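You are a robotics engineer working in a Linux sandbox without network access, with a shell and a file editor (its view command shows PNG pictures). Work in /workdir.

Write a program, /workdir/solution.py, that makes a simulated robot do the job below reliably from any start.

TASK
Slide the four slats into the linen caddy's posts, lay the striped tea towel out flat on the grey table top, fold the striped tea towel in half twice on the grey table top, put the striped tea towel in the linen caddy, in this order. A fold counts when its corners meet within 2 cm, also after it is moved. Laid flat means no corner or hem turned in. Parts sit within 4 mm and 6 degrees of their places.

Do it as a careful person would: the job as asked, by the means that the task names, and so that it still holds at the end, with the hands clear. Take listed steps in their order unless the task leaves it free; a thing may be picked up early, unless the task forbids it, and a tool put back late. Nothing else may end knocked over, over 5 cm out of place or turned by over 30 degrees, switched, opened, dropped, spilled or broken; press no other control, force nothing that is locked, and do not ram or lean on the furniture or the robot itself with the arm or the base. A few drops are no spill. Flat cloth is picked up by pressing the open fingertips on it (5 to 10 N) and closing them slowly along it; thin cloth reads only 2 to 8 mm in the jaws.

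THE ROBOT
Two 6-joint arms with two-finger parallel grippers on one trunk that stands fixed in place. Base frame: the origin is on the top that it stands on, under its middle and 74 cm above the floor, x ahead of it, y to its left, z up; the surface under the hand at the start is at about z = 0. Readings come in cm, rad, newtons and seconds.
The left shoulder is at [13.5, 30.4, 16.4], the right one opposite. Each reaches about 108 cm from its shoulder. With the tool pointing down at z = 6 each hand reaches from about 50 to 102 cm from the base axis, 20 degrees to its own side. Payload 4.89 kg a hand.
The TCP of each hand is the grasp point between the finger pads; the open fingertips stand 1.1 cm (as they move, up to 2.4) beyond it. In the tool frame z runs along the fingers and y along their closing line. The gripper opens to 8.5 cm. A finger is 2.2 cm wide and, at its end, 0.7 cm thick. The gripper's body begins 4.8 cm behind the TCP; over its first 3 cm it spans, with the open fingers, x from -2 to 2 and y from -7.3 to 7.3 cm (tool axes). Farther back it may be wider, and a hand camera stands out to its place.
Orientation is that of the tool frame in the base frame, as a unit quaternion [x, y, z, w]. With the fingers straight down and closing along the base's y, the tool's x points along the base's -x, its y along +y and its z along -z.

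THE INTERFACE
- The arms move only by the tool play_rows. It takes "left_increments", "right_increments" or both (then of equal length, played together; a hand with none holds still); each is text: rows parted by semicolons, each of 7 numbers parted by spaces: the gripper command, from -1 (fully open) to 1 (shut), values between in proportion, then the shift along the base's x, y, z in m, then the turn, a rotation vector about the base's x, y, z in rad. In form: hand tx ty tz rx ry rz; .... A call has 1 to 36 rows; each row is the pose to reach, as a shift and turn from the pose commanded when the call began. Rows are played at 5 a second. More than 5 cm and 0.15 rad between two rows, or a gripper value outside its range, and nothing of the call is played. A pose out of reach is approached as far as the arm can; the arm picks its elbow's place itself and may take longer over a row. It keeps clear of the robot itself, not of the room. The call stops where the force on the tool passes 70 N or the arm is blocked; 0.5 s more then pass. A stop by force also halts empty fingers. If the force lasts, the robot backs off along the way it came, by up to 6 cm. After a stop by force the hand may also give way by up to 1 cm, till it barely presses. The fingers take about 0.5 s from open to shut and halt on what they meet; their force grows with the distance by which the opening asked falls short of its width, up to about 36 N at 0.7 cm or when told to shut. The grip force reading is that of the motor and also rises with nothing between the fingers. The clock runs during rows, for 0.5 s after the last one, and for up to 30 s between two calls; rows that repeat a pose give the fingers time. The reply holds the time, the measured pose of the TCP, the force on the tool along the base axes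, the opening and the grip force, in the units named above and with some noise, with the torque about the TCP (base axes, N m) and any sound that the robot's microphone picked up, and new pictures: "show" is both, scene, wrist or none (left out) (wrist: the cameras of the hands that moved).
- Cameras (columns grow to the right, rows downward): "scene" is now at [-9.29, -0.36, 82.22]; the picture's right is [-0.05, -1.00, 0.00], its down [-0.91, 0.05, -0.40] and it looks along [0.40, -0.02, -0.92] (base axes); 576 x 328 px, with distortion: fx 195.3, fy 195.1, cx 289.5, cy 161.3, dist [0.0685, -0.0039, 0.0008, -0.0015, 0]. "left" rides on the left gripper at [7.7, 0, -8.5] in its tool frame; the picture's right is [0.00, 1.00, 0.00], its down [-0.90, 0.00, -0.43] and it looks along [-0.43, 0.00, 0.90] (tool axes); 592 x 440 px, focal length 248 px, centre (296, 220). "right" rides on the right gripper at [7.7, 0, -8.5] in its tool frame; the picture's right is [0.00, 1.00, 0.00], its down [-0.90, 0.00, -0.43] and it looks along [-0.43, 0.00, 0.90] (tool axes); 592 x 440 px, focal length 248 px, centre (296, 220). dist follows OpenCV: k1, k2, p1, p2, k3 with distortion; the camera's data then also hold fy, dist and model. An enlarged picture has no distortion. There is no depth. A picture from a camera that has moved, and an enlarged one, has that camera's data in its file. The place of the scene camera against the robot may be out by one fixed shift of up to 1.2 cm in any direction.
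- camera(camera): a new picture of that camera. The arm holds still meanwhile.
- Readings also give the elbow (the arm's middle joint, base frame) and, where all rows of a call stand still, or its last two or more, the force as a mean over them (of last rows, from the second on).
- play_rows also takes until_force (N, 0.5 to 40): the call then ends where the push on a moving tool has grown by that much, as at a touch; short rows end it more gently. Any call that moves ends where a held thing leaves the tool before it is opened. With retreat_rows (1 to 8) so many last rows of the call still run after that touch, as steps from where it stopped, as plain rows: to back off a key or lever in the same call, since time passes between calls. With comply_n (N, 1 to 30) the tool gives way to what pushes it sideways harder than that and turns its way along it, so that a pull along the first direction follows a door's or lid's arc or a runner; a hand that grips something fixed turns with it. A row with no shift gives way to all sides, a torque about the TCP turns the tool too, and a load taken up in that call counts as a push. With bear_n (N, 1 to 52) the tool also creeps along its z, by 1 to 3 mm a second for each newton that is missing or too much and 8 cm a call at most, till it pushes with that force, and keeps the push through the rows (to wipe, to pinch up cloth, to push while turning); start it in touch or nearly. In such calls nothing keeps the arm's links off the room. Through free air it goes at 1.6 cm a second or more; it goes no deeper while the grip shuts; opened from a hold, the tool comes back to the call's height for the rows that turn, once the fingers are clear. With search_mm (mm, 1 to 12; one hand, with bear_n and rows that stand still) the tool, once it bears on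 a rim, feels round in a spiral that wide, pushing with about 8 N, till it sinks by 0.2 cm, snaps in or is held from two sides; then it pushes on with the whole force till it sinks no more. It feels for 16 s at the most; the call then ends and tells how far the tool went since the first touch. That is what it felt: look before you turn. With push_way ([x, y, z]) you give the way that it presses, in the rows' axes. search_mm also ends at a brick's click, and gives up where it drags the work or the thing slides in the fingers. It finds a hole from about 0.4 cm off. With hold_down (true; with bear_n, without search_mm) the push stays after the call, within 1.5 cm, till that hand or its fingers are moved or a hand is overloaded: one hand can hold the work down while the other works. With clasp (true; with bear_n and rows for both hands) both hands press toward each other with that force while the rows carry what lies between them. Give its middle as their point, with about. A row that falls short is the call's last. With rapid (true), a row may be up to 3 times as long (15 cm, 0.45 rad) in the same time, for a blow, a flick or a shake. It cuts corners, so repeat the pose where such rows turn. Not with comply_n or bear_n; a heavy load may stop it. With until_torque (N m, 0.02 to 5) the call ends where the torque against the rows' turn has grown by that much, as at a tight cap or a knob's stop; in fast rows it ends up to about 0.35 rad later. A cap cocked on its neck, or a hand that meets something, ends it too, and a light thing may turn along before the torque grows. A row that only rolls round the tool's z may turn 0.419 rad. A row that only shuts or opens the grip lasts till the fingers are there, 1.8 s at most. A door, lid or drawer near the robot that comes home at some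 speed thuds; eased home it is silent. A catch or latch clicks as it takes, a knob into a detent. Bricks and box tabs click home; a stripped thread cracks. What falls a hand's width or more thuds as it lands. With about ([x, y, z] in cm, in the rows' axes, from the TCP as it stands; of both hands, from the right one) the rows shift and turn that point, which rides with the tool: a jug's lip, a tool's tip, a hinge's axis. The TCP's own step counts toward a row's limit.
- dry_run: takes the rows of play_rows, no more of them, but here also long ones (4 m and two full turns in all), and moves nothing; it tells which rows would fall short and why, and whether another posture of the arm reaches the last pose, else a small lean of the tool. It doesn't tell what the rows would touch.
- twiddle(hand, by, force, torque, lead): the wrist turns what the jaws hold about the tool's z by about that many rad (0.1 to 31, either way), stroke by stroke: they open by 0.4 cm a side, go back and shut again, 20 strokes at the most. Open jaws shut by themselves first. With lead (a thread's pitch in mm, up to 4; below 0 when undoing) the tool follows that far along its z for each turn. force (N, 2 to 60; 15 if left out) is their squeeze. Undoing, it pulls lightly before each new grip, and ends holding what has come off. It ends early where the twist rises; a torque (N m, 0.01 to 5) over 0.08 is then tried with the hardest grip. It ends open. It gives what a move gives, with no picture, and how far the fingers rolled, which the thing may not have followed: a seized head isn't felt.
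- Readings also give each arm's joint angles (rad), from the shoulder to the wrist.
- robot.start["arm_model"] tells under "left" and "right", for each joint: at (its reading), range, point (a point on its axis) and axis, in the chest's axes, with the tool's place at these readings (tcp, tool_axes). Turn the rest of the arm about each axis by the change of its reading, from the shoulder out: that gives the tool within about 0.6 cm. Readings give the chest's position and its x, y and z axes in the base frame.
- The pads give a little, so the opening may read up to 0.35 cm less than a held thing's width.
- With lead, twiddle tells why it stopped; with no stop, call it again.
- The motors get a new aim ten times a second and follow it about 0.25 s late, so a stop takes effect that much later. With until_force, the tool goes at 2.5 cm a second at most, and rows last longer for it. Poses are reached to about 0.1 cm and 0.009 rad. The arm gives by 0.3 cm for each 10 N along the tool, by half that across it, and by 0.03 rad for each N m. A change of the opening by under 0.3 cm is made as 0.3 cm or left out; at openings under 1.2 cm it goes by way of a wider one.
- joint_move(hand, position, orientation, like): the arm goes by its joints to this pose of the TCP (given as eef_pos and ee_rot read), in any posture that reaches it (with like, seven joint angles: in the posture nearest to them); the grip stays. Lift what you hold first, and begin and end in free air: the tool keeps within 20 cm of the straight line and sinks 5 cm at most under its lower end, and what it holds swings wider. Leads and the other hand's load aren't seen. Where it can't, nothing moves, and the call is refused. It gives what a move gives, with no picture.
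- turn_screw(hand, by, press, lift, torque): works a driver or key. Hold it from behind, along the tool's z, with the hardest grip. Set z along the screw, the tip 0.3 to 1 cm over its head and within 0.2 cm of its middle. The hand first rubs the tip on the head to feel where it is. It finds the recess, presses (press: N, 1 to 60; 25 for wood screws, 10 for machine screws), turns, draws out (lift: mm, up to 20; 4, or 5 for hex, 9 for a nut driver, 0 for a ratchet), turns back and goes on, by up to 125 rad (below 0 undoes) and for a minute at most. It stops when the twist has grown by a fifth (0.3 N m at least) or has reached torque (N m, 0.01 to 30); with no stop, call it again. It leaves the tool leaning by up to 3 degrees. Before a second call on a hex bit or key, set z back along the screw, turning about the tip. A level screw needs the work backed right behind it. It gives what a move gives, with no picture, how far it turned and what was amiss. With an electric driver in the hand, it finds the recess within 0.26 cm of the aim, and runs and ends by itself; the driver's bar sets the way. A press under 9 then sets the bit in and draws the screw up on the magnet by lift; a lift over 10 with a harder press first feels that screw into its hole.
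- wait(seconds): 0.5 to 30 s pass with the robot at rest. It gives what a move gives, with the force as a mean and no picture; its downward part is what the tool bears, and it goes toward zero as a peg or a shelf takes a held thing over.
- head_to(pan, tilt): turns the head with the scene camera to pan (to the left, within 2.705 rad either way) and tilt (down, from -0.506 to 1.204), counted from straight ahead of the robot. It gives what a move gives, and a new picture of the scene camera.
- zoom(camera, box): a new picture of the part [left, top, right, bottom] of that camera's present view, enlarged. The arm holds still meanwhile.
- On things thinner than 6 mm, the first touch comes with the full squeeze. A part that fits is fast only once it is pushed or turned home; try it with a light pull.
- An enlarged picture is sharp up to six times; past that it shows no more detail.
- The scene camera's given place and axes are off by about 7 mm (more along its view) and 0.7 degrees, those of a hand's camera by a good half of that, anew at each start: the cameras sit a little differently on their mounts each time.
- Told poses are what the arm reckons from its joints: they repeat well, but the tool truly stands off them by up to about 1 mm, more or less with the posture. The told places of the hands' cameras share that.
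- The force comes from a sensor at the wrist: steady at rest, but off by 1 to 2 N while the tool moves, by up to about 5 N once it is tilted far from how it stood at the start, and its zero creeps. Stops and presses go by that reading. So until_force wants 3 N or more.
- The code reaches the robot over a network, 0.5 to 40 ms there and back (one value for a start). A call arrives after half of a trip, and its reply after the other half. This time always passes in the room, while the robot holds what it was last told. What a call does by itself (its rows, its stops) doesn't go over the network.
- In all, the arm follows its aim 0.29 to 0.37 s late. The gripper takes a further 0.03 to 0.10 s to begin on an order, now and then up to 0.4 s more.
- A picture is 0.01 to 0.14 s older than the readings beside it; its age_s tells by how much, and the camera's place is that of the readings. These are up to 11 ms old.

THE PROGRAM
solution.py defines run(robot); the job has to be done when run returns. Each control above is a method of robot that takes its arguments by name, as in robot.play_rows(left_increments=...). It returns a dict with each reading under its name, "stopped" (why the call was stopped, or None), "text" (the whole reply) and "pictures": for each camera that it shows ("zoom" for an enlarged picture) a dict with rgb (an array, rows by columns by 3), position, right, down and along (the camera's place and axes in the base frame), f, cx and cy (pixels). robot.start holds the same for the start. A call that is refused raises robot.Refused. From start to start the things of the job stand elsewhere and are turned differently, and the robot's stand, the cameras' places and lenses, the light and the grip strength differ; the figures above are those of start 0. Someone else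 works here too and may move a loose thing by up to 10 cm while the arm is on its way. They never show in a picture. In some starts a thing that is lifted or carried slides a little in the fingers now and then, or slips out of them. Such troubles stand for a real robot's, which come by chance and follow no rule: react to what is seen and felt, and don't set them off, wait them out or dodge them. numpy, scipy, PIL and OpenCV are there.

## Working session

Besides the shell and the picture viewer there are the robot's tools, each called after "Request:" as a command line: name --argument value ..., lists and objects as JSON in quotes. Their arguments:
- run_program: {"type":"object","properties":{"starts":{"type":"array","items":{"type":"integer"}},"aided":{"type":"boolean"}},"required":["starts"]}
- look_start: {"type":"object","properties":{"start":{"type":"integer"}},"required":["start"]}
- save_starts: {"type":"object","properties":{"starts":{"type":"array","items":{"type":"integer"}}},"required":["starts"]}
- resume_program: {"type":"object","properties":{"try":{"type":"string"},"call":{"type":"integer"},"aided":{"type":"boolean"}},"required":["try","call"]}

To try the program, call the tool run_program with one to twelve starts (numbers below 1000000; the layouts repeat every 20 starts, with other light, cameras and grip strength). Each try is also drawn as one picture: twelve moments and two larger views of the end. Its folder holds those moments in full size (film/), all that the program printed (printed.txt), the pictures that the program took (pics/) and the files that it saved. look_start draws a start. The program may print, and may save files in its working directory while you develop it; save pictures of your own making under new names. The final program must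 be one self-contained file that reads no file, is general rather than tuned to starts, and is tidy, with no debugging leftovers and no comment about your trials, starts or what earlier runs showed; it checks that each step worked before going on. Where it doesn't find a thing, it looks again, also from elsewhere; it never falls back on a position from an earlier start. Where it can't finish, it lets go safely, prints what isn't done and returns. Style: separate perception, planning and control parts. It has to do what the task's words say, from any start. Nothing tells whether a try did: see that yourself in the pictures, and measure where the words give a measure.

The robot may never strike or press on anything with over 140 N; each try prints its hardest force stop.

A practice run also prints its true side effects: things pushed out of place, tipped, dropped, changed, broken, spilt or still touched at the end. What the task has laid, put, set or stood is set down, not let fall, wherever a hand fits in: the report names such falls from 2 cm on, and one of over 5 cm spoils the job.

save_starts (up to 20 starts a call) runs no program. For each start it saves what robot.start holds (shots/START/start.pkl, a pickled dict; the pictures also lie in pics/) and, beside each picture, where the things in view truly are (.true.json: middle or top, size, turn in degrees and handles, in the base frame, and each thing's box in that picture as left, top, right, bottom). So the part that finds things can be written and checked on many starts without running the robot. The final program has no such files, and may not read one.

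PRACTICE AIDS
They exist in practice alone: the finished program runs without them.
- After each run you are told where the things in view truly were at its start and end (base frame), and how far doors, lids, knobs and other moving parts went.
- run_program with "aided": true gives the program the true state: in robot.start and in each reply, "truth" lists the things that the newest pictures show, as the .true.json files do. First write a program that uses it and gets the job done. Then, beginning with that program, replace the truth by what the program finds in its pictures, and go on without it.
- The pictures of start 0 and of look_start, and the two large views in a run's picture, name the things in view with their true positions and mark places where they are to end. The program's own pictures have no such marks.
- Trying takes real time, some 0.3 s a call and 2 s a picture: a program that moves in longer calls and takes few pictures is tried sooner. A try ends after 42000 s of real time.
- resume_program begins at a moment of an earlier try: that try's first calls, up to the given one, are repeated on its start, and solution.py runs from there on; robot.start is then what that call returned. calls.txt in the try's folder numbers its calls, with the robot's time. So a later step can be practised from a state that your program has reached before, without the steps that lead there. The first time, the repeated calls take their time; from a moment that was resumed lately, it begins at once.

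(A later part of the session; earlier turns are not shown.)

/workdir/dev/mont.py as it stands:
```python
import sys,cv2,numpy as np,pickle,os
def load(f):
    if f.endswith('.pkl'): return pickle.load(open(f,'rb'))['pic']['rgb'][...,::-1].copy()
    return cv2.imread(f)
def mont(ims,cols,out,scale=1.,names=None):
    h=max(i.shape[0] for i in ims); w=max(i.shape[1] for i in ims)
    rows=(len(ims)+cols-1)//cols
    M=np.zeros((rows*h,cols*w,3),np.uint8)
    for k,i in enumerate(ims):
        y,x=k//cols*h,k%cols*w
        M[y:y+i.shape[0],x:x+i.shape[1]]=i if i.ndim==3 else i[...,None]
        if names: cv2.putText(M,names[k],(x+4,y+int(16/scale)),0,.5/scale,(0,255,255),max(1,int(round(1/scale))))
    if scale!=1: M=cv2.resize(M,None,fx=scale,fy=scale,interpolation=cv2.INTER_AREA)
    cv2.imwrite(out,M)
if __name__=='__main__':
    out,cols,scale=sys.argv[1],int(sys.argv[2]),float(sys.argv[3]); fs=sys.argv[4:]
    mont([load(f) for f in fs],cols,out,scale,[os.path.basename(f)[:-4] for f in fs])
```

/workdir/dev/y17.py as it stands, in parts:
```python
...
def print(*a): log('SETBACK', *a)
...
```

```bash
cd /workdir && python3 - <<'E'
import numpy as np
C={324:[[41.4, 22.6, 1.2], [42.4, 23.5, 1.5], [41.6, 23.5, 1.0], [42.1, 23.4, 1.1]],
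325:[[37.1, 16.2, 1.6], [36.4, 12.3, 1.2], [35.1, 13.7, 1.1], [34.9, 14.0, 0.9]],
326:[[33.7, 13.9, 1.9], [33.9, 12.8, 1.2], [34.7, 13.9, 1.1], [34.1, 13.9, 0.9]],
327:[[28.3, 13.5, 1.3], [28.7, 14.1, 1.5], [28.6, 14.0, 1.0], [28.8, 13.8, 1.1]],
328:[[36.3, 14.2, 1.4], [37.3, 14.6, 1.5], [36.7, 15.3, 1.0], [36.8, 14.7, 1.1]],
329:[[28.5, 13.5, 1.2], [28.4, 14.0, 1.4], [28.1, 14.2, 0.9], [28.3, 14.1, 1.1]],
330:[[33.4, 13.4, 1.2], [34.2, 13.0, 1.3], [33.3, 10.6, 0.9], [33.2, 13.4, 0.9]],
331:[[33.7, 13.5, 1.9], [33.8, 13.3, 1.4], [33.5, 12.9, 1.1], [33.4, 13.0, 0.9]],
332:[[38.8, 13.4, 1.2], [38.5, 13.6, 1.3], [38.6, 14.2, 0.9], [38.6, 13.3, 1.1]],
333:[[38.0, 13.1, 1.2], [38.2, 13.1, 1.6], [38.5, 13.9, 0.9], [38.7, 14.0, 1.1]],
334:[[38.9, 13.1, 1.3], [38.8, 13.9, 1.6], [38.7, 13.6, 0.9], [38.9, 13.4, 1.1]],
335:[[33.5, 14.0, 0.9], [33.9, 13.5, 1.1], [33.0, 13.6, 1.2], [33.7, 14.3, 1.1]]}
for k,c in C.items():
    c=np.array(c); print(k, round(np.linalg.norm(c[:,None]-c[None],axis=2).max(),2))
E
ls dev; cat dev/top.py; cat /tmp/m.py; wc -l src/*
```

```text
324 1.38
325 3.98
326 1.36
327 0.75
328 1.24
329 0.86
330 2.82
331 1.16
332 0.92
333 1.14
334 0.86
335 0.99
base0.py
base10.py
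base11.py
base12.py
base6.py
base7.py
base8.py
base9.py
common.py
cu.py
derive.py
e.py
e1.py
e2.py
e3.py
e4.py
e5.py
e6.py
e7.py
e8.py
ed.py
harness.py
lg.sh
lib.py
looks.py
lp.sh
mont.py
packs.py
peeks.py
pk.py
precheck.py
pz.py
rep.py
seq.py
set_fold2.pkl
set_hem.pkl
set_stowed.pkl
sh.sh
sl2.py
slatlog.py
smoke.py
smoke6.py
smoke7.py
smoke8.py
t1.py
t10.py
t11.py
t12.py
t13.py
t14.py
t15.py
t16.py
t17.py
t18.py
t19.py
t2.py
t20.py
t21.py
t22.py
t23.py
t24.py
t25.py
t26.py
t27.py
t28.py
t29.py
t3.py
t30.py
t31.py
t32.py
t33.py
t34.py
t35.py
t36.py
t37.py
t38.py
t39.py
t4.py
t40.py
t41.py
t42.py
t43.py
t44.py
t45.py
t46.py
t47.py
t48.py
t49.py
t5.py
t50.py
t51.py
t52.py
t53.py
t54.py
t55.py
t56.py
t6.py
t60.py
t61.py
t62.py
t63.py
t64.py
t65.py
t66.py
t67.py
t68.py
t69.py
t7.py
t70.py
t71.py
t72.py
t73.py
t74.py
t75.py
t8.py
t9.py
top.py
w1.py
w2.py
w3.py
w4.py
w5.py
w6.py
w7.py
w8.py
w9.py
wA.py
wB.py
wbase.py
x1.py
x2.py
x3.py
x4.py
x5.py
x6.py
x7.py
x8.py
y1.py
y10.py
y11.py
y12.py
y13.py
y14.py
y15.py
y16.py
y17.py
y2.py
y3.py
y4.py
y5.py
y6.py
y7.py
y8.py
y9.py
z1.py
zbase.py
import sys,glob,cv2,json,pickle,numpy as np,runpy
sys.path.insert(0,'/workdir/dev')
from mont import mont
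S=runpy.run_path('/workdir/old/final_v1.py')
View=S['View']
def view_of(f):
    if f.endswith('.pkl'): return View.of(pickle.load(open(f,'rb'))['pic'])
    j=json.load(open(f[:-4]+'.json')); j['rgb']=cv2.imread(f)[...,::-1].copy(); return View.of(j)
def top(v,z,half=(11,15),px=16,c=None,grid=True):
    if c is None:
        d=v.camera.turn.apply(np.r_[(v.size/2-v.centre)/v.focal,1]); c=v.camera.place+d*(z-v.camera.place[2])/d[2]
    xs=c[0]+half[0]-np.arange(2*half[0]*px)/px; ys=c[1]+half[1]-np.arange(2*half[1]*px)/px
    P=np.stack(np.broadcast_arrays(xs[:,None],ys[None],z),-1)
    im=v.colours(v.pixels(P)).clip(0,255).astype(np.uint8)[...,::-1].copy()
    if grid: im[::2*px,::2*px]=im[1::2*px,::2*px]=im[::2*px,1::2*px]=im[1::2*px,1::2*px]=(255,0,0)
    return im
if __name__=='__main__':
    ims=[];names=[];k=int(sys.argv[2])
    for d in sorted(glob.glob(f'runs/{sys.argv[1]}_*')):
        z=sorted(glob.glob(d+'/pics/*zoom.png'))
        ims.append(top(view_of(z[k]),1.0 if k==-4 else 1.8,(10,14) if k==-4 else (15,12),17)); names.append(d[-3:])
    mont(ims,4,sys.argv[3],1.,names)
import sys,glob,cv2
sys.path.insert(0,'dev')
from mont import mont
run=sys.argv[1]
ds=sorted(glob.glob(f'runs/{run}_*'))
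for part,name in ((ds[:6],'a'),(ds[6:],'b')):
    ims=[];names=[]
    for d in part:
        z=sorted(glob.glob(d+'/pics/*zoom.png'))
        for k in (-14,-9,-5,-2):
            im=cv2.imread(z[k]); im=cv2.resize(im,(480,int(480*im.shape[0]/im.shape[1])))
            ims.append(im[:330]); names.append(d[-3:]+' '+z[k].split('/')[-1][:3])
    mont(ims,4,f'v/{name}.png',1.,names)
   55 src/00_head.py
  107 src/10_geometry.py
   63 src/20_view.py
  306 src/30_rigid.py
  256 src/40_cloth.py
   92 src/50_poses.py
  100 src/52_slat_plans.py
  244 src/54_towel_plans.py
  152 src/60_control.py
  158 src/70_survey.py
  208 src/72_slats.py
  351 src/74_towel.py
   21 src/90_run.py
 2113 total
```

```bash
cd /workdir && python3 dev/top.py 124 -4 v/a.png; python3 dev/top.py 124 -2 v/b.png; ls runs/124_start325 runs/124_start325/pics | head -80
```

```text
runs/124_start325:
calls.txt
film
film.png
pics
printed.txt
solution.py

runs/124_start325/pics:
000_left.json
000_left.png
000_right.json
000_right.png
000_scene.json
000_scene.png
003_zoom.json
003_zoom.png
007_zoom.json
007_zoom.png
010_zoom.json
010_zoom.png
014_zoom.json
014_zoom.png
017_zoom.json
017_zoom.png
021_zoom.json
021_zoom.png
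024_zoom.json
024_zoom.png
028_zoom.json
028_zoom.png
031_zoom.json
031_zoom.png
035_zoom.json
035_zoom.png
037_zoom.json
037_zoom.png
041_zoom.json
041_zoom.png
044_zoom.json
044_zoom.png
048_zoom.json
048_zoom.png
051_zoom.json
051_zoom.png
060_zoom.json
060_zoom.png
076_zoom.json
076_zoom.png
077_zoom.json
077_zoom.png
079_zoom.json
079_zoom.png
088_zoom.json
088_zoom.png
104_zoom.json
104_zoom.png
105_zoom.json
105_zoom.png
107_zoom.json
107_zoom.png
116_zoom.json
116_zoom.png
131_zoom.json
131_zoom.png
132_zoom.json
132_zoom.png
134_zoom.json
134_zoom.png
145_zoom.json
145_zoom.png
149_zoom.json
149_zoom.png
152_zoom.json
152_zoom.png
155_zoom.json
155_zoom.png
158_zoom.json
158_zoom.png
166_zoom.json
```

View /workdir/v/a.png

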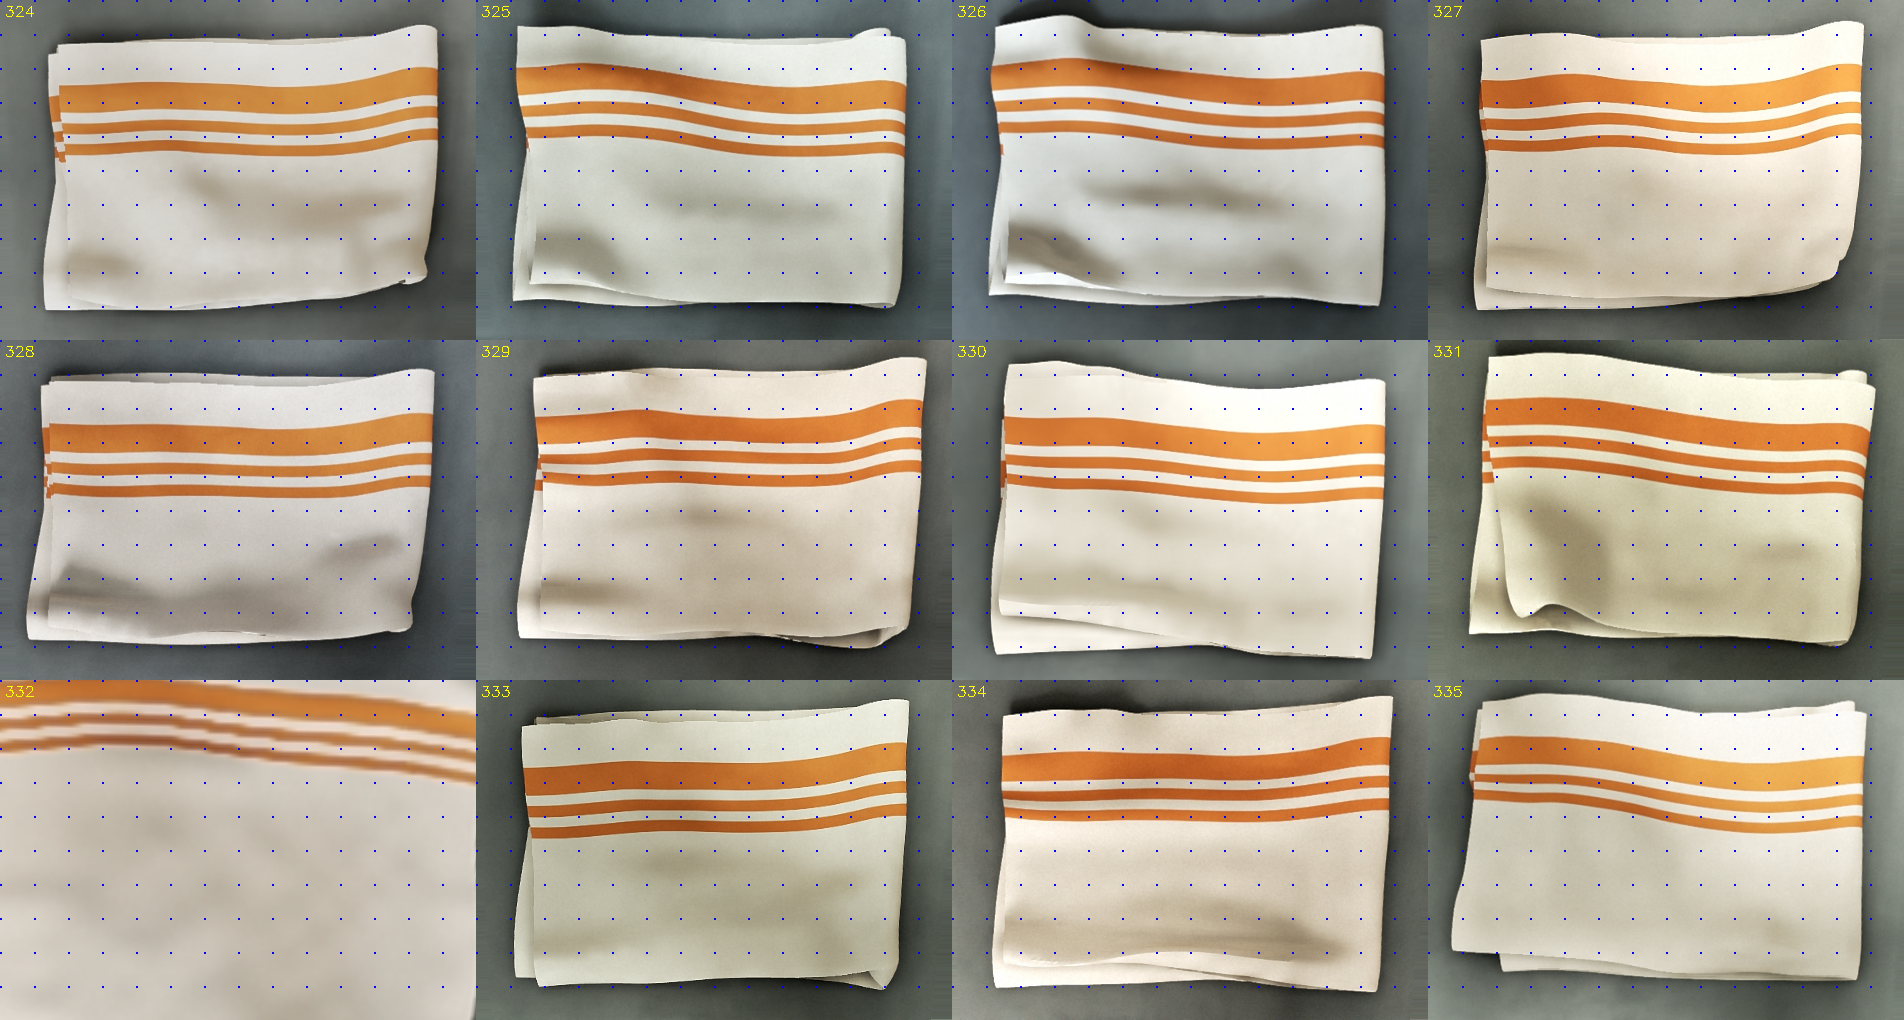

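View /workdir/v/b.png

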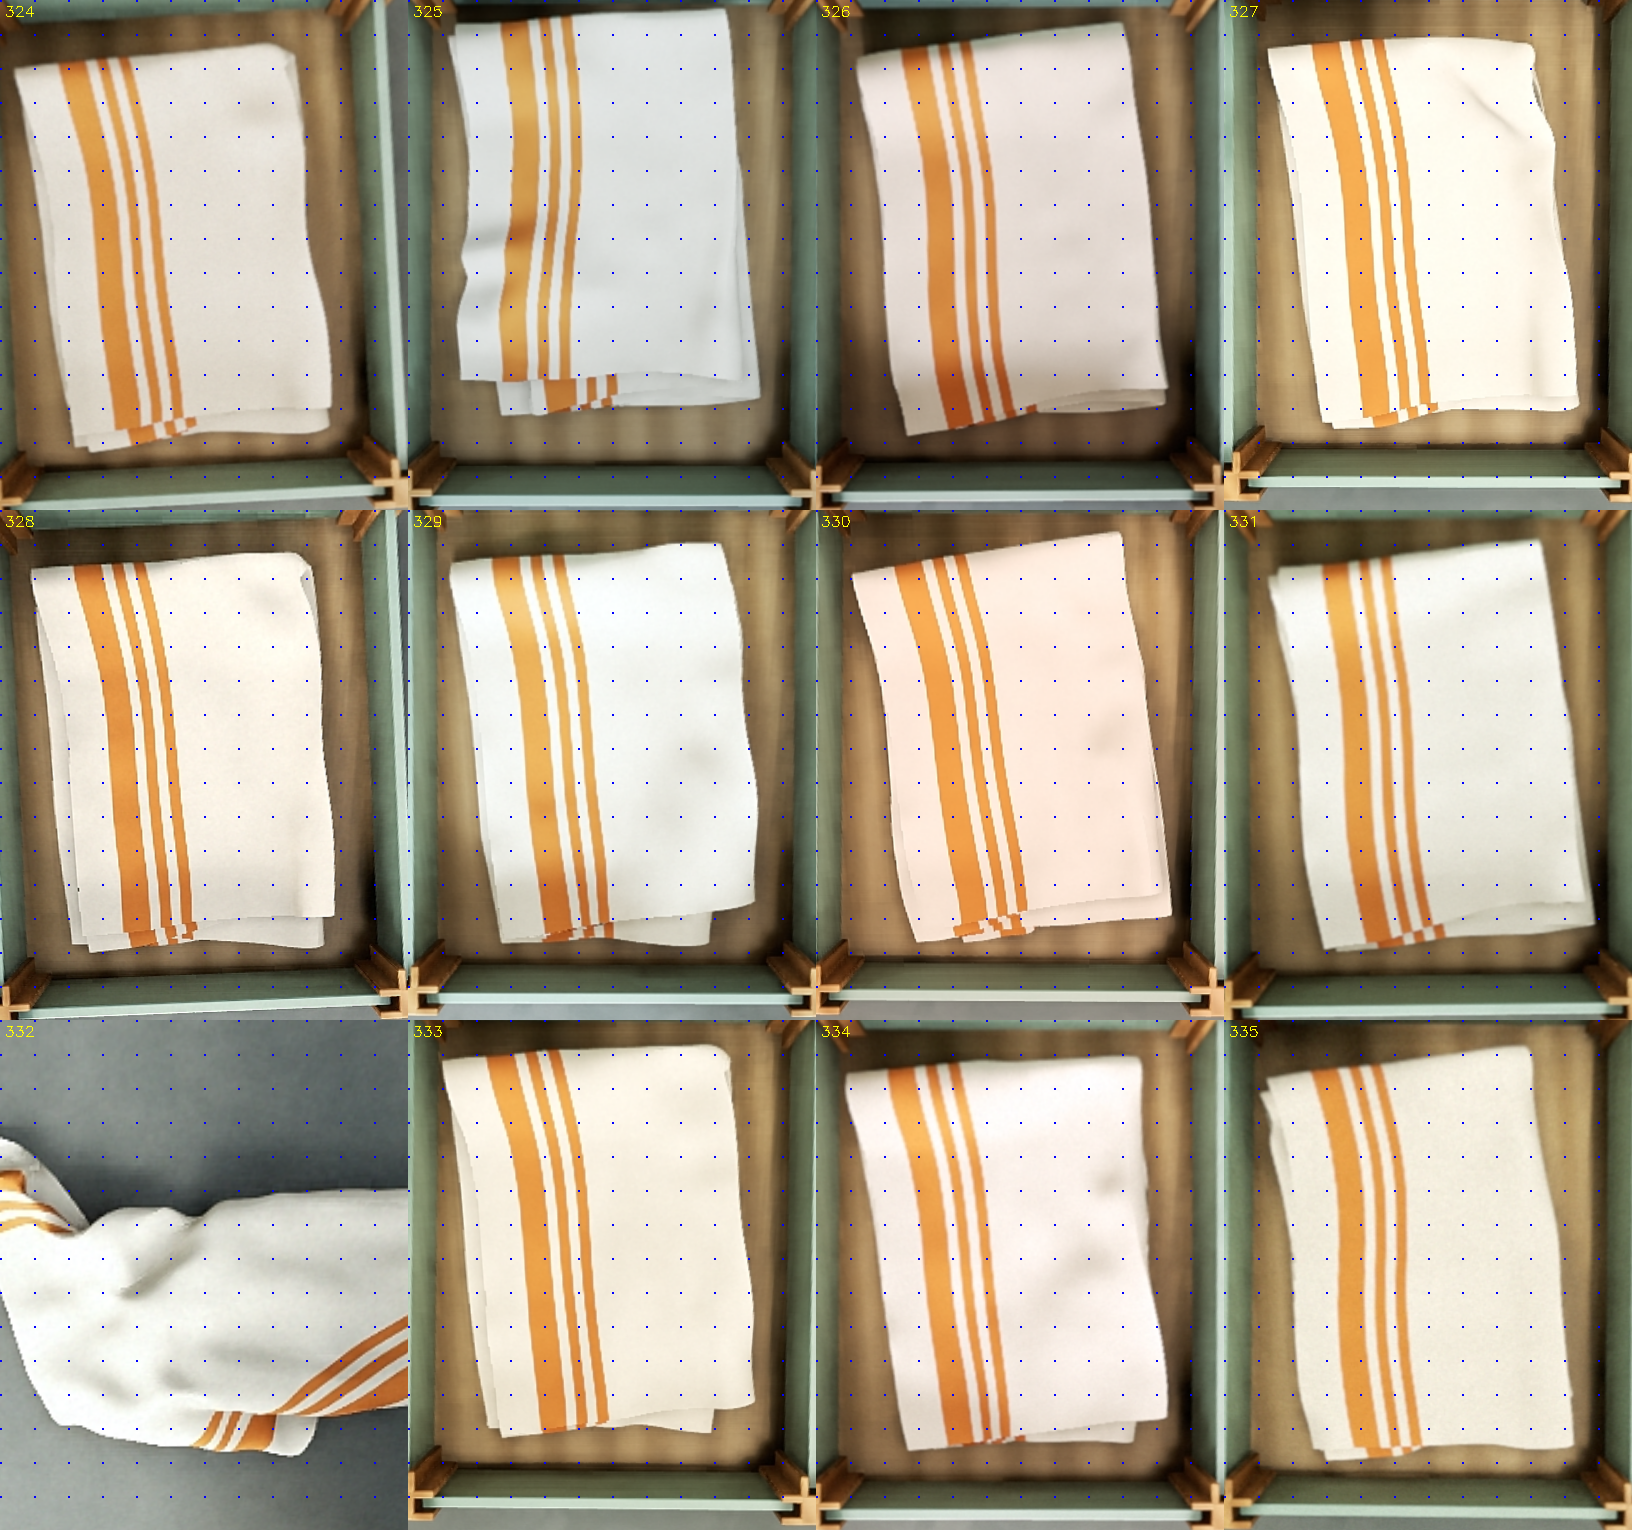

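```bash
cd /workdir && cat src/74_towel.py src/90_run.py
```

```text
# ======================================================================================
# The job: the towel
# ======================================================================================

class ClothHands:
    """The ways in which the hands take hold of cloth, move it and let it go."""

    def __init__(self, arms):
        self.arms = arms

    def holds(self, hand):
        return self.arms.widths[hand] == 0.0 and 0.1 < self.arms.opening(hand) < 2.0

    def check(self, hands):
        if not all(map(self.holds, hands)):
            raise Setback("the towel is not in the fingers")

    def touch(self, hand):
        free = self.arms.force(hand)[2]
        for _ in range(3):
            self.arms.push(hand, -3.0 * UP, 4.0)
            if self.arms.force(hand)[2] > free + 0.9:
                return

    def gather(self, hands, widths, anchor, press=0.2):
        """Press the open fingertips on the cloth through these openings; the finger on the anchor's side stays put."""
        arms = self.arms
        for hand in hands:
            self.touch(hand)
        shifts = [(tip_reach(width) - tip_reach(widths[0]) - press + 0.02 * (k % 2)) * UP + (widths[0] - width) / 2 * anchor
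                  for k, width in enumerate(widths)]
        arms.follow({hand: [arms.aims[hand].shifted(shift) for shift in shifts] for hand in hands}, dict.fromkeys(hands, widths))
        arms.shift(hands, 2.0 * UP)

    def close(self, hands, width, anchor=0.0):
        """Take up the cloth between the open fingers; tells whether they hold it."""
        self.gather(hands, np.r_[np.arange(width, 2.6, -0.45), 2.1, 1.4, 0.0], anchor)
        return all(map(self.holds, hands))

    def pinch(self, poses, width=PINCH_OPENING, anchor=0.0, height=CLEAR_HEIGHT):
        self.arms.travel({hand: pose.shifted(1.5 * UP) for hand, pose in poses.items()}, height, width=width)
        return self.close(poses, width, anchor)

    def carry(self, *stances, step=2.5):
        self.arms.lead(*stances, step=step)
        self.check(stances[0].poses())

    def pull(self):
        """The force with which the towel draws the two hands together."""
        return (self.arms.force(RIGHT)[1] - self.arms.force(LEFT)[1]) / 2

    def tighten(self, step):
        """Draw the hands apart until the cloth between them is taut; returns their span."""
        self.arms.rest()
        slack, rail = self.pull(), Rail.of(self.arms.aims)
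        while self.pull() < slack + 1.3:
            if rail.span > np.hypot(TOWEL_LONG, TOWEL_SHORT):
                raise Setback("the towel doesn't come taut between the hands")
            rail = replace(rail, span=rail.span + step)
            self.carry(rail)
        return rail.span

    def shake(self, hands):
        swings = 4.8 * np.sin(np.arange(1, 13) * np.pi / 2)
        self.arms.follow({hand: [self.arms.aims[hand].shifted([swing, 0.0, 0.0]) for swing in swings] for hand in hands})
        self.arms.rest(1.5)
        self.check(hands)

    def stroke_off(self, width, length, height):
        """Open both hands, and stroke the cloth that was in them flat toward the robot."""
        self.arms.grip(HANDS, width)
        low = replace(Rail.of(self.arms.aims), z=height + tip_reach(width) - FINGERTIP)
        self.arms.lead(low, replace(low, x=low.x - length), replace(low, x=low.x - length, z=4.0), step=1.5)

    def slide(self, starts, goals):
        """Draw the cloth over the table under the open fingertips."""
        self.arms.travel({hand: pose.shifted(1.5 * UP) for hand, pose in starts.items()}, width=SLIDING_OPENING)
        for hand in starts:
            self.touch(hand)
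        self.arms.drag(goals, 2.0)

    def scoop(self, x, edge):
        """Take what stands out over the table's right edge by its faces, lifting it from below."""
        arms, holds = self.arms, scoop_holds(x, edge)
        arms.travel(Hold(x, edge - 8.0, 11.0, 0.75).poses(), width=SCOOP_OPENINGS[0])
        try:
            arms.lead(replace(holds[0], y=edge - 4.0), holds[0], step=3.5)
            arms.follow({RIGHT: [hold.poses()[RIGHT] for hold in holds]}, {RIGHT: SCOOP_OPENINGS})
            arms.grip([RIGHT], 0.0)
            self.check([RIGHT])
        except Setback:
            self.leave_edge(holds[-1])
            raise
        return holds[-1]

    def leave_edge(self, hold):
        self.arms.grip([RIGHT], SCOOP_OPENINGS[0])
        self.arms.lead(replace(hold, y=hold.y - 5.0), Hold(hold.x, hold.y - 7.5, 11.0, 0.75), step=3.5)

    def bend_up(self, x, edge):
        """Bend up the corners of a hem that lies at this x and stands out over the table's right edge."""
        bent, eased_off = bending_holds(self.scoop(x - 0.8, edge))
        try:
            self.arms.lead(bent, eased_off, step=3.0)
        finally:
            self.leave_edge(eased_off)

    def press(self):
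        self.touch(RIGHT)
        self.arms.move({RIGHT: raised(self.arms.aims[RIGHT], CLEAR_HEIGHT)})

    def smooth(self, corner, inward, yaw, height):
        """Stroke the right hand's closed fingertips out toward a corner, and press it down."""
        start, end = (tip_pose(corner + inside * inward, height, yaw) for inside in (2.6, 1.2))
        self.arms.travel({RIGHT: start}, width=0.5)
        self.arms.move({RIGHT: end}, step=1.5)
        self.press()

    def pat(self, place, yaw):
        """Press a bulge or a raised corner of the cloth down."""
        self.arms.travel({RIGHT: tip_pose(place, 4.5, yaw)}, width=1.5)
        self.press()


class TowelFolder:
    """Spreads the towel, folds it twice and lays it in the caddy."""

    def __init__(self, arms, cameras, watch):
        self.arms, self.cameras, self.watch = arms, cameras, watch
        self.hands = ClothHands(arms)
        self.room = None
        self.turnovers = self.failures = 0
        self.last_attempt = False
        self.flaws = []

    def put_away(self, attempts=4):
        """Do it all, from the start again where a step fails; returns what is amiss after the last attempt."""
        turns = iter(range(attempts - 1, -1, -1))

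        def attempt():
            self.last_attempt = next(turns) == 0
            self.stow(self.fold_across(self.fold_lengthwise(self.spread())))
            return True

        keep_trying(attempt, self.let_go, attempts, "the towel can't be folded and stowed")
        return self.flaws

    def insist(self, done, flaw):
        """A flaw is a setback, but the last attempt is carried through in spite of it."""
        if not done:
            if not self.last_attempt:
                raise Setback(flaw)
            self.flaws.append(flaw)

    def stripes_show(self, hand, pack, height):
        corners = np.array([at_height(corner, height) for corner in np.roll(pack.oblong(), -np.argmax(pack.size()), axis=0)])
        return stripes_run_through(self.cameras.look(hand, corners), corners)

    def glance(self, hand):
        """The towel as this hand sees it on the table; the other hand stays put if it holds the towel."""
        caddy = self.watch.caddy
        x, y = self.room.far - 26.0 if self.room else caddy.pose.place[0] - 5.0, caddy.pose.place[1]
        pose = viewpoint([x, y - 41.0, 0.0] if hand == RIGHT else [min(x - 1.0, 43.0), y - 19.0, 0.0], 0.0, 0.13, 54.0)
        idle = {other: OUT_OF_THE_WAY[other] for other in HANDS if not self.hands.holds(other)}
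        self.arms.travel(idle | {hand: pose}, width=FULL_OPENING)
        self.arms.rest()
        view = self.cameras.look(hand, block((47.0, y - 46.0), (30.0, 42.0), 0.0))
        self.room = replace(self.room, caddy=caddy) if self.room else find_room(view, caddy)
        return self.room and Towel.on_table(view, self.room)

    def look(self, hands=(RIGHT, LEFT)):
        towel = next(filter(None, map(self.glance, hands)), None)
        if towel is None:
            raise Setback("the towel is not to be seen")
        return towel

    def look_into_caddy(self):
        return Towel.in_caddy(self.watch.measure(), self.watch.caddy)

    def fetch(self):
        """The towel on the table; if it is in the caddy, it is taken out first."""
        towel = self.glance(RIGHT)
        if towel is None:
            stowed = self.look_into_caddy()
            if stowed:
                self.take_out(stowed)
        return towel or self.look()

    def spread(self):
        return keep_trying(self.flatten, self.let_go, 14, "the towel doesn't come to lie flat")

    def flatten(self):
        """Bring the towel one step nearer to lying flat; returns it once it does, with its corners ready to be taken."""
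        towel = self.fetch()
        flat = towel.lies_flat() and can_fold(towel, self.room)
        if flat and min(self.rim_heights(towel.hem(NEAR)).values()) > 0.75:
            return towel
        patience = 2 if towel.lies_open() else 1
        ends = hem_ends(towel, self.room) if self.failures < patience and self.turnovers < 3 * patience else None
        self.turnovers = self.turnovers + 1 if ends and not flat else 0
        self.failures += 1
        if ends:
            self.take_hem(ends)
        else:
            self.take_up(towel, max(self.failures - patience, 0))
        self.lay_out()
        self.failures = 0
        return None

    def rim_heights(self, hem):
        """How far the rim stands up at each of these corners; where it does, the jaws can get it by its faces."""
        views = {hand: [] for hand in HANDS}
        for depth in (9.5, 0.5):
            self.arms.travel(replace(hem_rail(hem, PINCH_ASIDE, depth), z=5.0).poses(), height=7.0, width=PINCH_OPENING)
            self.arms.rest()
            for hand in HANDS:
                views[hand].append(self.cameras.look(hand, block(hem[hand].place + 2.5 * hem[hand].inward, (4.5, 4.5), 2.0)))
        return {hand: rim_height(views[hand], hem[hand]) for hand in HANDS}

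    def take_hem(self, ends):
        self.hands.pinch({hand: corner_pinch(hand, ends[hand]) for hand in HANDS}, CORNER_OPENING)
        for hand in HANDS:
            if not self.hands.holds(hand):
                self.take_corner(hand, ends[hand])

    def take_corner(self, hand, corner):
        if not any(self.hands.pinch({hand: corner_pinch(hand, corner, deeper)}, CORNER_OPENING) for deeper in (0.0, 1.2)):
            raise Setback("the fingers don't get hold of the towel")

    def take_up(self, towel, rank):
        """Draw the towel out by one corner, the best one or one of lower rank, so that the other hand finds a second."""
        choices = first_holds(towel, self.room)
        if not choices:
            raise Setback("the towel is out of reach")
        holder, corner = choices[rank % len(choices)]
        self.watch.stand_back()
        self.take_corner(holder, corner)
        self.trail(holder, 44.0 if rank % 2 else 60.0)
        corner = second_hold(self.look([OTHER[holder]]), self.room, OTHER[holder], self.arms.aims[holder].place)
        if corner is None:
            raise Setback("no second corner is within reach")
        self.take_corner(OTHER[holder], corner)

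    def trail(self, hand, length=60.0):
        """Let the towel hang from one hand and draw it out along the table, at most so far from the caddy."""
        arms, room = self.arms, self.room
        start, end = np.array([44.0, room.left - 6.0]), np.array([44.0, max(room.right + 4.0, room.left - length)])
        while not within_reach(hand, at_height(end, 2 * CLEAR_HEIGHT)):
            end[1] += 1.0
        while reach_to_spare(hand, at_height(start, 58.0)) < 0.0 and start[0] > 25.0:
            start[0] -= 1.0
        arms.travel({OTHER[hand]: FAR_ASIDE[OTHER[hand]]})
        arms.move({hand: raised(arms.aims[hand], 22.0)}, {hand: tip_pose(start, 55.0, np.pi / 2)})
        self.hands.shake([hand])
        arms.move({hand: tip_pose(end, 0.6, np.pi / 2)}, step=3.5)

    def lay_out(self):
        """Stretch the towel between the hands and draw it over the far edge onto the table."""
        arms, hands = self.arms, self.hands
        aloft = replace(hanging_rail(self.room, Rail.of(arms.aims).span - 1.0, 36.0), x=48.0, lean=0.0)
        arms.move({hand: raised(arms.aims[hand], 18.0) for hand in HANDS}, aloft.poses(), step=3.5)
        span = hands.tighten(0.8)
        hands.carry(replace(aloft, span=span - 0.8))
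        hands.shake(HANDS)
        beyond = hanging_rail(self.room, span - 0.4, 31.0)
        hands.carry(beyond, step=3.0)
        arms.rest()
        hands.carry(replace(beyond, x=beyond.x - 2.0, z=18.0), spreading_rail(self.room, beyond.span))
        hands.stroke_off(PINCH_OPENING, 5.0, 0.4)

    def fold_lengthwise(self, towel):
        """Take the near hem by its raised corners and lay it on the far one."""
        arms, hands, near = self.arms, self.hands, towel.hem(NEAR)
        hands.pinch(hem_rail(near, PINCH_ASIDE, 0.5).poses(), anchor=at_height(near[LEFT].edge), height=0.0)
        hands.check(HANDS)
        *arch, laid = folding_rails(Rail.of(arms.aims), towel.hem(FAR))
        hands.carry(*arch, laid, step=2.0)
        arms.grip(HANDS, 1.6)
        arms.lead(replace(laid, x=laid.x + 4.0, lean=-0.15), replace(laid, x=laid.x + 4.0, z=6.0, lean=0.0), step=1.2)
        strip = self.look()
        self.insist(strip.lies_folded(1, 1.6), "the first fold has not come out even")
        return strip

    def fold_across(self, strip):
        """Slide the strip's right end over the table's edge, take it there and turn it over onto the left end."""
        arms, hands, edge = self.arms, self.hands, self.room.right
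        overhang = 2.0 + np.clip(strip.size()[FAR] - TOWEL_LONG, 0.4, 1.4)
        hands.slide(*strip_slide(strip, self.room, overhang))
        corners = self.look().oblong()
        if abs(corners[FAR_LEFT][1] - (edge - overhang + strip.size()[FAR])) > 2.0:
            raise Setback("the towel has not slid along with the fingers")
        before = self.look([LEFT]).oblong()[FAR_LEFT]
        hands.bend_up(corners[FAR_RIGHT][0], edge)
        hold = hands.scoop(corners[FAR_RIGHT][0] - TURNOVER_ASIDE, edge)
        slip = np.clip(self.look([LEFT]).oblong()[FAR_LEFT] - before, -2.0, 2.0)
        arms.travel({LEFT: OUT_OF_THE_WAY[LEFT]})
        corners, depth = corners + slip, hold.y - (edge - overhang) - 0.7 * slip[1]
        laid = Hold(corners[FAR_LEFT][0] - TURNOVER_ASIDE + 0.2, corners[FAR_LEFT][1] - depth + 0.7, 1.6, -1.05)
        hands.carry(*turnover_holds(hold, laid), step=2.2)
        arms.lead(replace(laid, z=laid.z + 0.6), width=1.4)
        arms.lead(replace(laid, y=laid.y + depth + 2.0, z=laid.z + 0.6), step=1.0)
        arms.lead(replace(laid, y=laid.y + depth + 3.0, z=10.0, tilt=-0.5), step=4.0)
        hands.pat(corners[FAR_LEFT] - 1.0, -np.pi / 4)
        hands.pat(corners[NEAR_LEFT] + [1.8, 2.0 - TOWEL_LONG / 2], -np.pi / 4)
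        pack = self.look([RIGHT])
        stray = np.abs(pack.oblong()[FAR_LEFT] - corners[FAR_LEFT]).max()
        self.insist(stray < 1.5 and pack.lies_folded(2, 2.8) and self.stripes_show(RIGHT, pack, 1.0),
                    "the second fold has not come out even")
        return pack

    def stow(self, pack):
        """Turn the folded towel round, take its open end and draw it over the caddy's far wall onto the floor."""
        arms, hands, edge = self.arms, self.hands, self.room.right
        corner = (self.room.far - 26.0, edge - 2.8)
        hands.slide(*pack_slide(pack, corner))
        self.watch.measure()
        self.watch.stand_back()
        hold = hands.scoop(corner[0] + STOW_ASIDE, edge)
        caddy, across = self.watch.caddy, TOWEL_SHORT / 4 - STOW_ASIDE
        beyond, *inward = stowing_holds(caddy, across)
        hands.carry(Hold(hold.x, edge + 5.0, 10.0, 0.6, bank=beyond.bank / 2), Hold(hold.x, edge + 14.0, 29.0, bank=beyond.bank))
        hands.carry(beyond, step=3.0)
        hands.carry(*inward, step=2.0)
        arms.grip([RIGHT], 1.8)
        arms.lead(caddy_hold(caddy, -10.0, across, 6.0, 0.4), step=1.5)
        arms.lead(caddy_hold(caddy, -10.0, across, 11.0), step=1.5, width=PINCH_OPENING)
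        tips, bulge = caddy_hold(caddy, -10.0, TOWEL_SHORT / 4, 0.0), caddy_hold(caddy, 9.0, -3.5, 0.0)
        hands.smooth(np.array([tips.x, tips.y]), direction(tips.yaw + np.pi / 4), tips.yaw, CADDY_FLOOR + 1.2)
        hands.pat((bulge.x, bulge.y), bulge.yaw)
        pack = self.look_into_caddy()
        self.insist(pack and pack.lies_folded(2, 4.0) and self.stripes_show(LEFT, pack, CADDY_FLOOR + 1.0),
                    "the towel has not come to lie folded in the caddy")

    def take_out(self, towel):
        """Lift the towel out of the caddy and draw it out along the table."""
        self.watch.stand_back()
        self.hands.pinch({RIGHT: floor_pinch(towel, self.watch.caddy)}, CORNER_OPENING)
        self.hands.check([RIGHT])
        self.trail(RIGHT)
        self.let_go()

    def let_go(self):
        """After a setback: lay down what is still held, and open both hands."""
        arms, holds = self.arms, self.hands.holds
        for hand in sorted(HANDS, key=lambda each: holds(each) * arms.opening(each)):
            if holds(hand) and not holds(OTHER[hand]) and arms.aims[hand].place[2] > FINGERTIP + 3.0:
                self.trail(hand)
            arms.grip([hand], PINCH_OPENING)
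            arms.travel({hand: OUT_OF_THE_WAY[hand]})


# ======================================================================================
# The job: from start to end
# ======================================================================================

def run(robot):
    arms = Arms(robot)
    cameras = Cameras(robot, arms)
    watch = CaddyWatch(arms, cameras)
    to_do = ["sliding in the slats", "laying out, folding and stowing the towel"]
    try:
        keep_trying(watch.get_bearings, watch.stand_back, 3, "the caddy can't be located")
        SlatFitter(arms, cameras, watch).fit_all()
        to_do.pop(0)
        flaws = TowelFolder(arms, cameras, watch).put_away()
        print(f"Not done properly: {'; '.join(flaws)}." if flaws else "Done: the folded towel lies in the finished caddy.")
    except Setback as setback:
        print(f"Not done: {'; '.join(to_do)} ({setback}).")
    with suppress(Setback):
        watch.stand_back()
```

```bash
cd /workdir && cat src/54_towel_plans.py src/00_head.py
```

```text
# ======================================================================================
# Planning: the towel
# ======================================================================================

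PINCH_OPENING = 3.6
PINCH_ASIDE = 2.2
PINCH_RADIUS = 31.0
CORNER_OPENING = 4.9
TURNOVER_ASIDE = 3.5
STOW_ASIDE = 4.5
HANDS_APART = 17.0
CADDY_BERTH = 4.0
SLIDING_OPENING = 7.5
SCOOP_TILT = 1.3
SCOOP_OPENINGS = (6.0, 4.8, 3.6, 2.4)


def tips_at(point, turn):
    """The pose, turned so from fingers down, that has the closed fingertips at this point."""
    return Pose(np.array(point, float), turn * FINGERS_DOWN).nudged([0.0, 0.0, -FINGERTIP, 0.0, 0.0, 0.0])


def tip_pose(place, height, yaw):
    """Fingers down, with their tips so high over this place."""
    return tips_at(at_height(place, height), spin(yaw))


@dataclass(frozen=True)
class Rail:
    """A stance of both hands: side by side round a point at their tips' height, with their cameras outside.

    The lean tells how far the fingers point ahead instead of down.
    """
    x: float
    y: float
    z: float
    span: float
    turn: float = 0.0
    lean: float = 0.0

    @staticmethod
    def of(poses):
        left, right = (poses[hand].outward(FINGERTIP * UP) for hand in HANDS)
        lean = np.arcsin(poses[LEFT].turn.apply(UP)[0])
        return Rail(*(left + right) / 2, distance(left, right), wrap(heading(left - right) - np.pi / 2), lean)

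    def poses(self):
        half = at_height(self.span / 2 * left_of(direction(self.turn)))
        return {hand: tips_at((self.x, self.y, self.z) + SIDE[hand] * half,
                              Rotation.from_euler("YZ", [-self.lean, self.turn - SIDE[hand] * np.pi / 2]))
                for hand in HANDS}

    def within_reach(self):
        wrist = self.poses()[LEFT].outward(-TOOL_LENGTH * UP)
        return reach_to_spare(LEFT, wrist - TOOL_LENGTH * UP) > 0.5


@dataclass(frozen=True)
class Hold:
    """A stance of the right hand: the place of its tips, and how far the fingers point left instead of down."""
    x: float
    y: float
    z: float
    tilt: float = 0.0
    yaw: float = 0.0
    bank: float = 0.0

    @staticmethod
    def of(poses):
        yaw, bank, tilt = (poses[RIGHT].turn * FINGERS_DOWN.inv()).as_euler("ZYX")
        return Hold(*poses[RIGHT].outward(FINGERTIP * UP), tilt, yaw, bank)

    def poses(self):
        return {RIGHT: tips_at((self.x, self.y, self.z), Rotation.from_euler("ZYX", [self.yaw, self.bank, self.tilt]))}


def blend(first, last, part):
    return type(first)(*(1 - part) * np.array(astuple(first)) + part * np.array(astuple(last)))


def stance_paths(stances, step):
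    """Paths from stance to stance, going at most so many cm in a row."""
    stages = []
    for first, last in zip(stances, stances[1:]):
        rough = [blend(first, last, part).poses() for part in np.linspace(0.0, 1.0, 7)]
        stride = max(max(distance(a[hand].place, b[hand].place), 32 * (a[hand].turn * b[hand].turn.inv()).magnitude())
                     for a, b in zip(rough, rough[1:]) for hand in a)
        stages += [blend(first, last, part).poses() for part in eased(6 * stride / step)]
    return {hand: [stage[hand] for stage in stages] for hand in stages[0]}


def corner_pinch(hand, corner, deeper=0.0):
    """A true corner is taken by its hem, with the outer fingertip down on the table; any other from both sides."""
    place, yaw, lean = corner.place + 2.0 * corner.inward, heading(corner.inward), np.zeros(2)
    if corner.is_true:
        place, yaw = corner.place + PINCH_ASIDE * corner.hem + (CORNER_OPENING / 2 - 0.6) * corner.across, heading(corner.hem)
        lean = 0.05 * left_of(-corner.across)
    twist = wrist_angle(hand, place, yaw)
    yaw += np.clip(twist, 0.1 - WRIST_RANGE, WRIST_RANGE - 0.1) - twist
    return tips_at(at_height(place + deeper * corner.inward), Rotation.from_rotvec(at_height(lean)) * spin(yaw))


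def is_free(hand, pose, width, room):
    """Whether the fingers can be set down on the table in this pose."""
    fingers = pose.outward(finger_skin(width))
    return (distance(pose.place[:2], ARM_BASE[hand]) > PINCH_RADIUS - 1.0 and within_reach(hand, pose.place + 8.0 * UP)
            and pose.place[0] < room.far - 0.5 and pose.place[1] > room.right + 0.5
            and min(wall.gap(fingers) for wall in [room.caddy, *slots(room.caddy)]) > 0.2)


def can_pinch(hand, corner, room):
    return is_free(hand, corner_pinch(hand, corner), CORNER_OPENING, room)


def hem_rail(hem, aside, depth):
    """The stance over a hem's corners, so far from its ends and so far inside it."""
    left, right = (hem[hand].place + aside * hem[hand].hem + depth * hem[hand].edge for hand in HANDS)
    return Rail(*(left + right) / 2, 0.0, distance(left, right), heading(left - right) - np.pi / 2)


def can_fold(towel, room):
    return all(can_pinch(hand, corner, room) for side in (FAR, NEAR) for hand, corner in towel.hem(side).items())


def leads_to(corner, place):
    """Whether this is a true corner whose hem may well end at that place."""
    way = place[:2] - corner.place
    return corner.is_true and corner.hem @ unit(way) > 0.8 and -8.0 < np.linalg.norm(way) - TOWEL_LONG < 1.5


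def hem_ends(towel, room):
    """The two ends of a hem, one for each hand. By its far hem the towel is turned over, which bares tucked corners."""
    pairs = [{LEFT: left, RIGHT: right} for left, right in itertools.permutations(towel.corners, 2)
             if left.place[1] > right.place[1] and (leads_to(left, right.place) or leads_to(right, left.place))
             and towel.hem_shows(left.place, right.place)
             and can_pinch(LEFT, left, room) and can_pinch(RIGHT, right, room)]
    clear = [pair for pair in pairs if pair[LEFT].is_true and pair[RIGHT].is_true and not towel.lies_open()]
    return max(clear or pairs, key=lambda pair: pair[LEFT].place[0], default=None)


def first_holds(towel, room):
    """The hands and corners by which the towel can be taken up, best first. An open towel has its sides swapped."""
    swap = towel.lies_open()
    choices = [(hand, corner) for hand in HANDS for corner in towel.corners if can_pinch(hand, corner, room)]
    return sorted(choices, reverse=True, key=lambda choice: (
        choice[0] == RIGHT, choice[1].score + choice[1].freedom + swap * choice[1].place[1] / TOWEL_LONG))


def second_hold(towel, room, hand, held):
    """The corner for the free hand: the other end of the held hem, or else the farthest one."""
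    choices = [corner for corner in towel.corners
               if SIDE[hand] * (corner.place[1] - held[1]) > HANDS_APART and can_pinch(hand, corner, room)]
    return max(choices, default=None,
               key=lambda corner: (leads_to(corner, held), distance(corner.place, held[:2]) + 8.0 * corner.is_true))


def hanging_rail(room, span, height):
    """Where the towel hangs free beyond the table's far edge; the hands lean out as far as that needs."""
    rail = Rail(room.far + 3.0, room.left - CADDY_BERTH - max(span + 2 * PINCH_ASIDE, TOWEL_LONG) / 2, height, span)
    while rail.lean < 0.55 and not rail.within_reach():
        rail = replace(rail, lean=rail.lean + 0.05)
    return rail


def spreading_rail(room, span):
    """Where the held hem is laid, so that the towel lies on the table and the right hand can pinch it again."""
    rail = replace(hanging_rail(room, span, 0.5), x=room.far - TOWEL_SHORT + 0.3, lean=0.0)
    if span > TOWEL_LONG:
        rail = replace(rail, x=min(rail.x + 4.0, 37.0))
    while (distance(rail.poses()[RIGHT].place[:2], ARM_BASE[RIGHT]) < PINCH_RADIUS + 2.8
           and rail.y - span / 2 > room.right + 5.0 and rail.y + span / 2 > -23.0):
        rail = replace(rail, y=rail.y - 0.5)
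    return rail


def folding_rails(held, far_hem):
    """The arch on which the near hem is laid on the far one; fingers that lean back leave its corners flat."""
    laid = replace(hem_rail(far_hem, PINCH_ASIDE, 2.15), z=1.6, span=held.span, lean=-0.25)
    return [replace(blend(held, laid, part), z=height) for part, height in ((0.2, 7.0), (0.5, 11.5), (0.8, 8.0))] + [laid]


def strip_slide(strip, room, overhang):
    """The poses between which both hands slide the strip, until it stands out so far over the table's right edge."""
    aside, depth = 5.3, 6.8
    start = hem_rail(strip.hem(FAR), aside, depth)
    goal = Rail(min(start.x, room.far - 3.0 - depth), room.right - overhang + aside + start.span / 2, 0.0, start.span)
    while not within_reach(LEFT, goal.poses()[LEFT].place) and goal.x > start.x - 12.0:
        goal = replace(goal, x=goal.x - 0.5)
    return start.poses(), goal.poses()


def pack_slide(pack, goal):
    """The poses between which the right hand turns the folded towel round, until its open corner lies at the goal."""
    corners = pack.oblong()
    closed_end, open_end = 0.42 * corners[[NEAR_RIGHT, NEAR_LEFT]] + 0.58 * corners[[FAR_RIGHT, FAR_LEFT]]
    along = unit(open_end - closed_end)
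    start = tip_pose(open_end - 7.0 * along, 0.0, heading(along))
    turned = tip_pose(start.place, 0.0, -np.pi / 2)
    corner = turned.outward(start.inward(at_height(corners[FAR_LEFT])))
    return {RIGHT: start}, {RIGHT: turned.shifted(at_height(goal) - corner)}


def scoop_holds(x, edge):
    """The stances in which the closing lower fingertip rises close beside the table's right edge."""
    return [Hold(x, edge - 0.35 + 0.7 * part, 0.3 - 0.55 * part, SCOOP_TILT)
            for part in np.linspace(1.0, 0.0, len(SCOOP_OPENINGS))]


def bending_holds(hold):
    """The stances in which the held hem band is bent up well, and then about as far as it stays by itself."""
    return [replace(hold, x=hold.x - 1.55 * (1 - np.cos(angle)), z=hold.z + 1.55 * np.sin(angle), bank=-angle)
            for angle in (1.15, 0.35)]


def turnover_holds(hold, laid):
    """The arch over which the strip's end is turned like a page: the held corner leads, so that the free one falls
    forward, and it comes down from the near side, which draws the free one flat."""
    arch = [(0.04, 0.7, 4.0, 0.84, 0.12, -0.31), (0.16, 3.2, 7.5, 0.0, 0.45, -0.45), (0.35, 7.0, 12.4, -0.3, 0.57, -0.43),
            (0.59, 9.0, 13.6, -0.64, 0.56, -0.2), (0.81, 8.6, 9.4, -0.97, 0.4, 0.1),
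            (0.94, 4.0, 5.2, -1.05, 0.1, 0.25), (0.97, 0.0, 3.2, -1.05, 0.0, 0.15)]
    return [Hold(blend(hold, laid, part).x - nearer, blend(hold, laid, part).y, *rest) for part, nearer, *rest in arch] + [laid]


def caddy_hold(caddy, along, across, height, tilt=0.0, turn=0.0, bank=0.0):
    """A stance over the caddy in which the fingers lean toward its far wall."""
    yaw = wrap(caddy.pose.yaw, np.pi)
    return Hold(*caddy.pose.place + spin(yaw).apply([along, across, height]), tilt, yaw - np.pi / 2 + turn, bank)


def stowing_holds(caddy, across):
    """The way over the caddy's far wall and down to its floor. The hand banks until the towel hangs plumb below the
    held corner, and draws it in aslant, so that the free corner trails and doesn't curl under."""
    way = [(16.0, -2.4, 29.0, 0.25, 0.0, 0.5), (15.0, -2.4, 16.0, 0.3, 0.0, 0.45), (3.0, across - 2.8, 8.0, 0.5, 0.2, 0.18),
           (-4.0, across + 0.3, 5.2, 0.5, 0.15), (-8.0, across, 3.4, 0.4)]
    return [caddy_hold(caddy, *stance) for stance in way]


def floor_pinch(towel, caddy):
    """A pinch on a towel in the caddy, as far from its outline as the walls allow."""
    place = TOWEL_MAP.places(ndimage.maximum_position(ndimage.distance_transform_edt(towel.cells)))
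    place = caddy.pose.outward(np.clip(caddy.pose.inward(at_height(place)), -7.5, 7.5))
    return tip_pose(place, CADDY_FLOOR + 1.0, wrap(caddy.pose.yaw, np.pi) + np.pi / 2)
"""Build the linen caddy, then spread, fold and stow the tea towel.

Lengths are in cm and angles in rad, in the robot's base frame, unless a name says otherwise.
The file has five parts: geometry, perception, planning, control and the job itself.
"""
import itertools
from collections import Counter
from contextlib import suppress
from dataclasses import astuple, dataclass, replace

import cv2
import numpy as np
from scipy import ndimage
from scipy.optimize import least_squares
from scipy.spatial.transform import Rotation

LEFT, RIGHT = "left", "right"
HANDS = (LEFT, RIGHT)
OTHER = {LEFT: RIGHT, RIGHT: LEFT}
UP = np.array([0.0, 0.0, 1.0])

# The arms.
SIDE = {LEFT: 1.0, RIGHT: -1.0}
ARM_BASE = {LEFT: np.array([6.0, 42.0]), RIGHT: np.array([6.0, -42.0])}
ARM_LENGTH = 80.0
WRIST_OFFSET = 13.5
WRIST_RANGE = 2.9
LEAST_REACH = 28.0

# The gripper and its camera, in the tool frame.
FINGERS_DOWN = Rotation.from_quat([0.0, 1.0, 0.0, 0.0])
FULL_OPENING = 8.5
TOOL_LENGTH = 21.0
FINGERTIP = 2.45
FINGER_HALF_WIDTH = 1.1
CAMERA_PLACE = np.array([7.7, 0.0, -8.5])
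CAMERA_AXES = np.array([[0.0, 1.0, 0.0], [-0.9028, 0.0, -0.43], [-0.43, 0.0, 0.9028]])
CLEAR_SIGHT = np.array([-0.15, 0.0, 0.9887])

# The caddy (x along its long side) and its slats.
CADDY_HALF = np.array([14.75, 11.75])
CADDY_FLOOR = 0.8
POST_TOP = 6.4
POST_PLACE = np.array([13.97, 10.97])
POST_HALF = 0.78
SLOT_HALF = 0.37
SLOT_DEPTH = 1.0
LONG_SLAT, SHORT_SLAT = 25.9, 19.9
SLAT_HEIGHT = 5.0
SLAT_THICKNESS = 0.6
SLAT_TOP = CADDY_FLOOR + SLAT_HEIGHT
EDGE_RADIUS = 0.03

# The towel; its stripes run along the long hems.
TOWEL_LONG, TOWEL_SHORT = 46.0, 30.8
```

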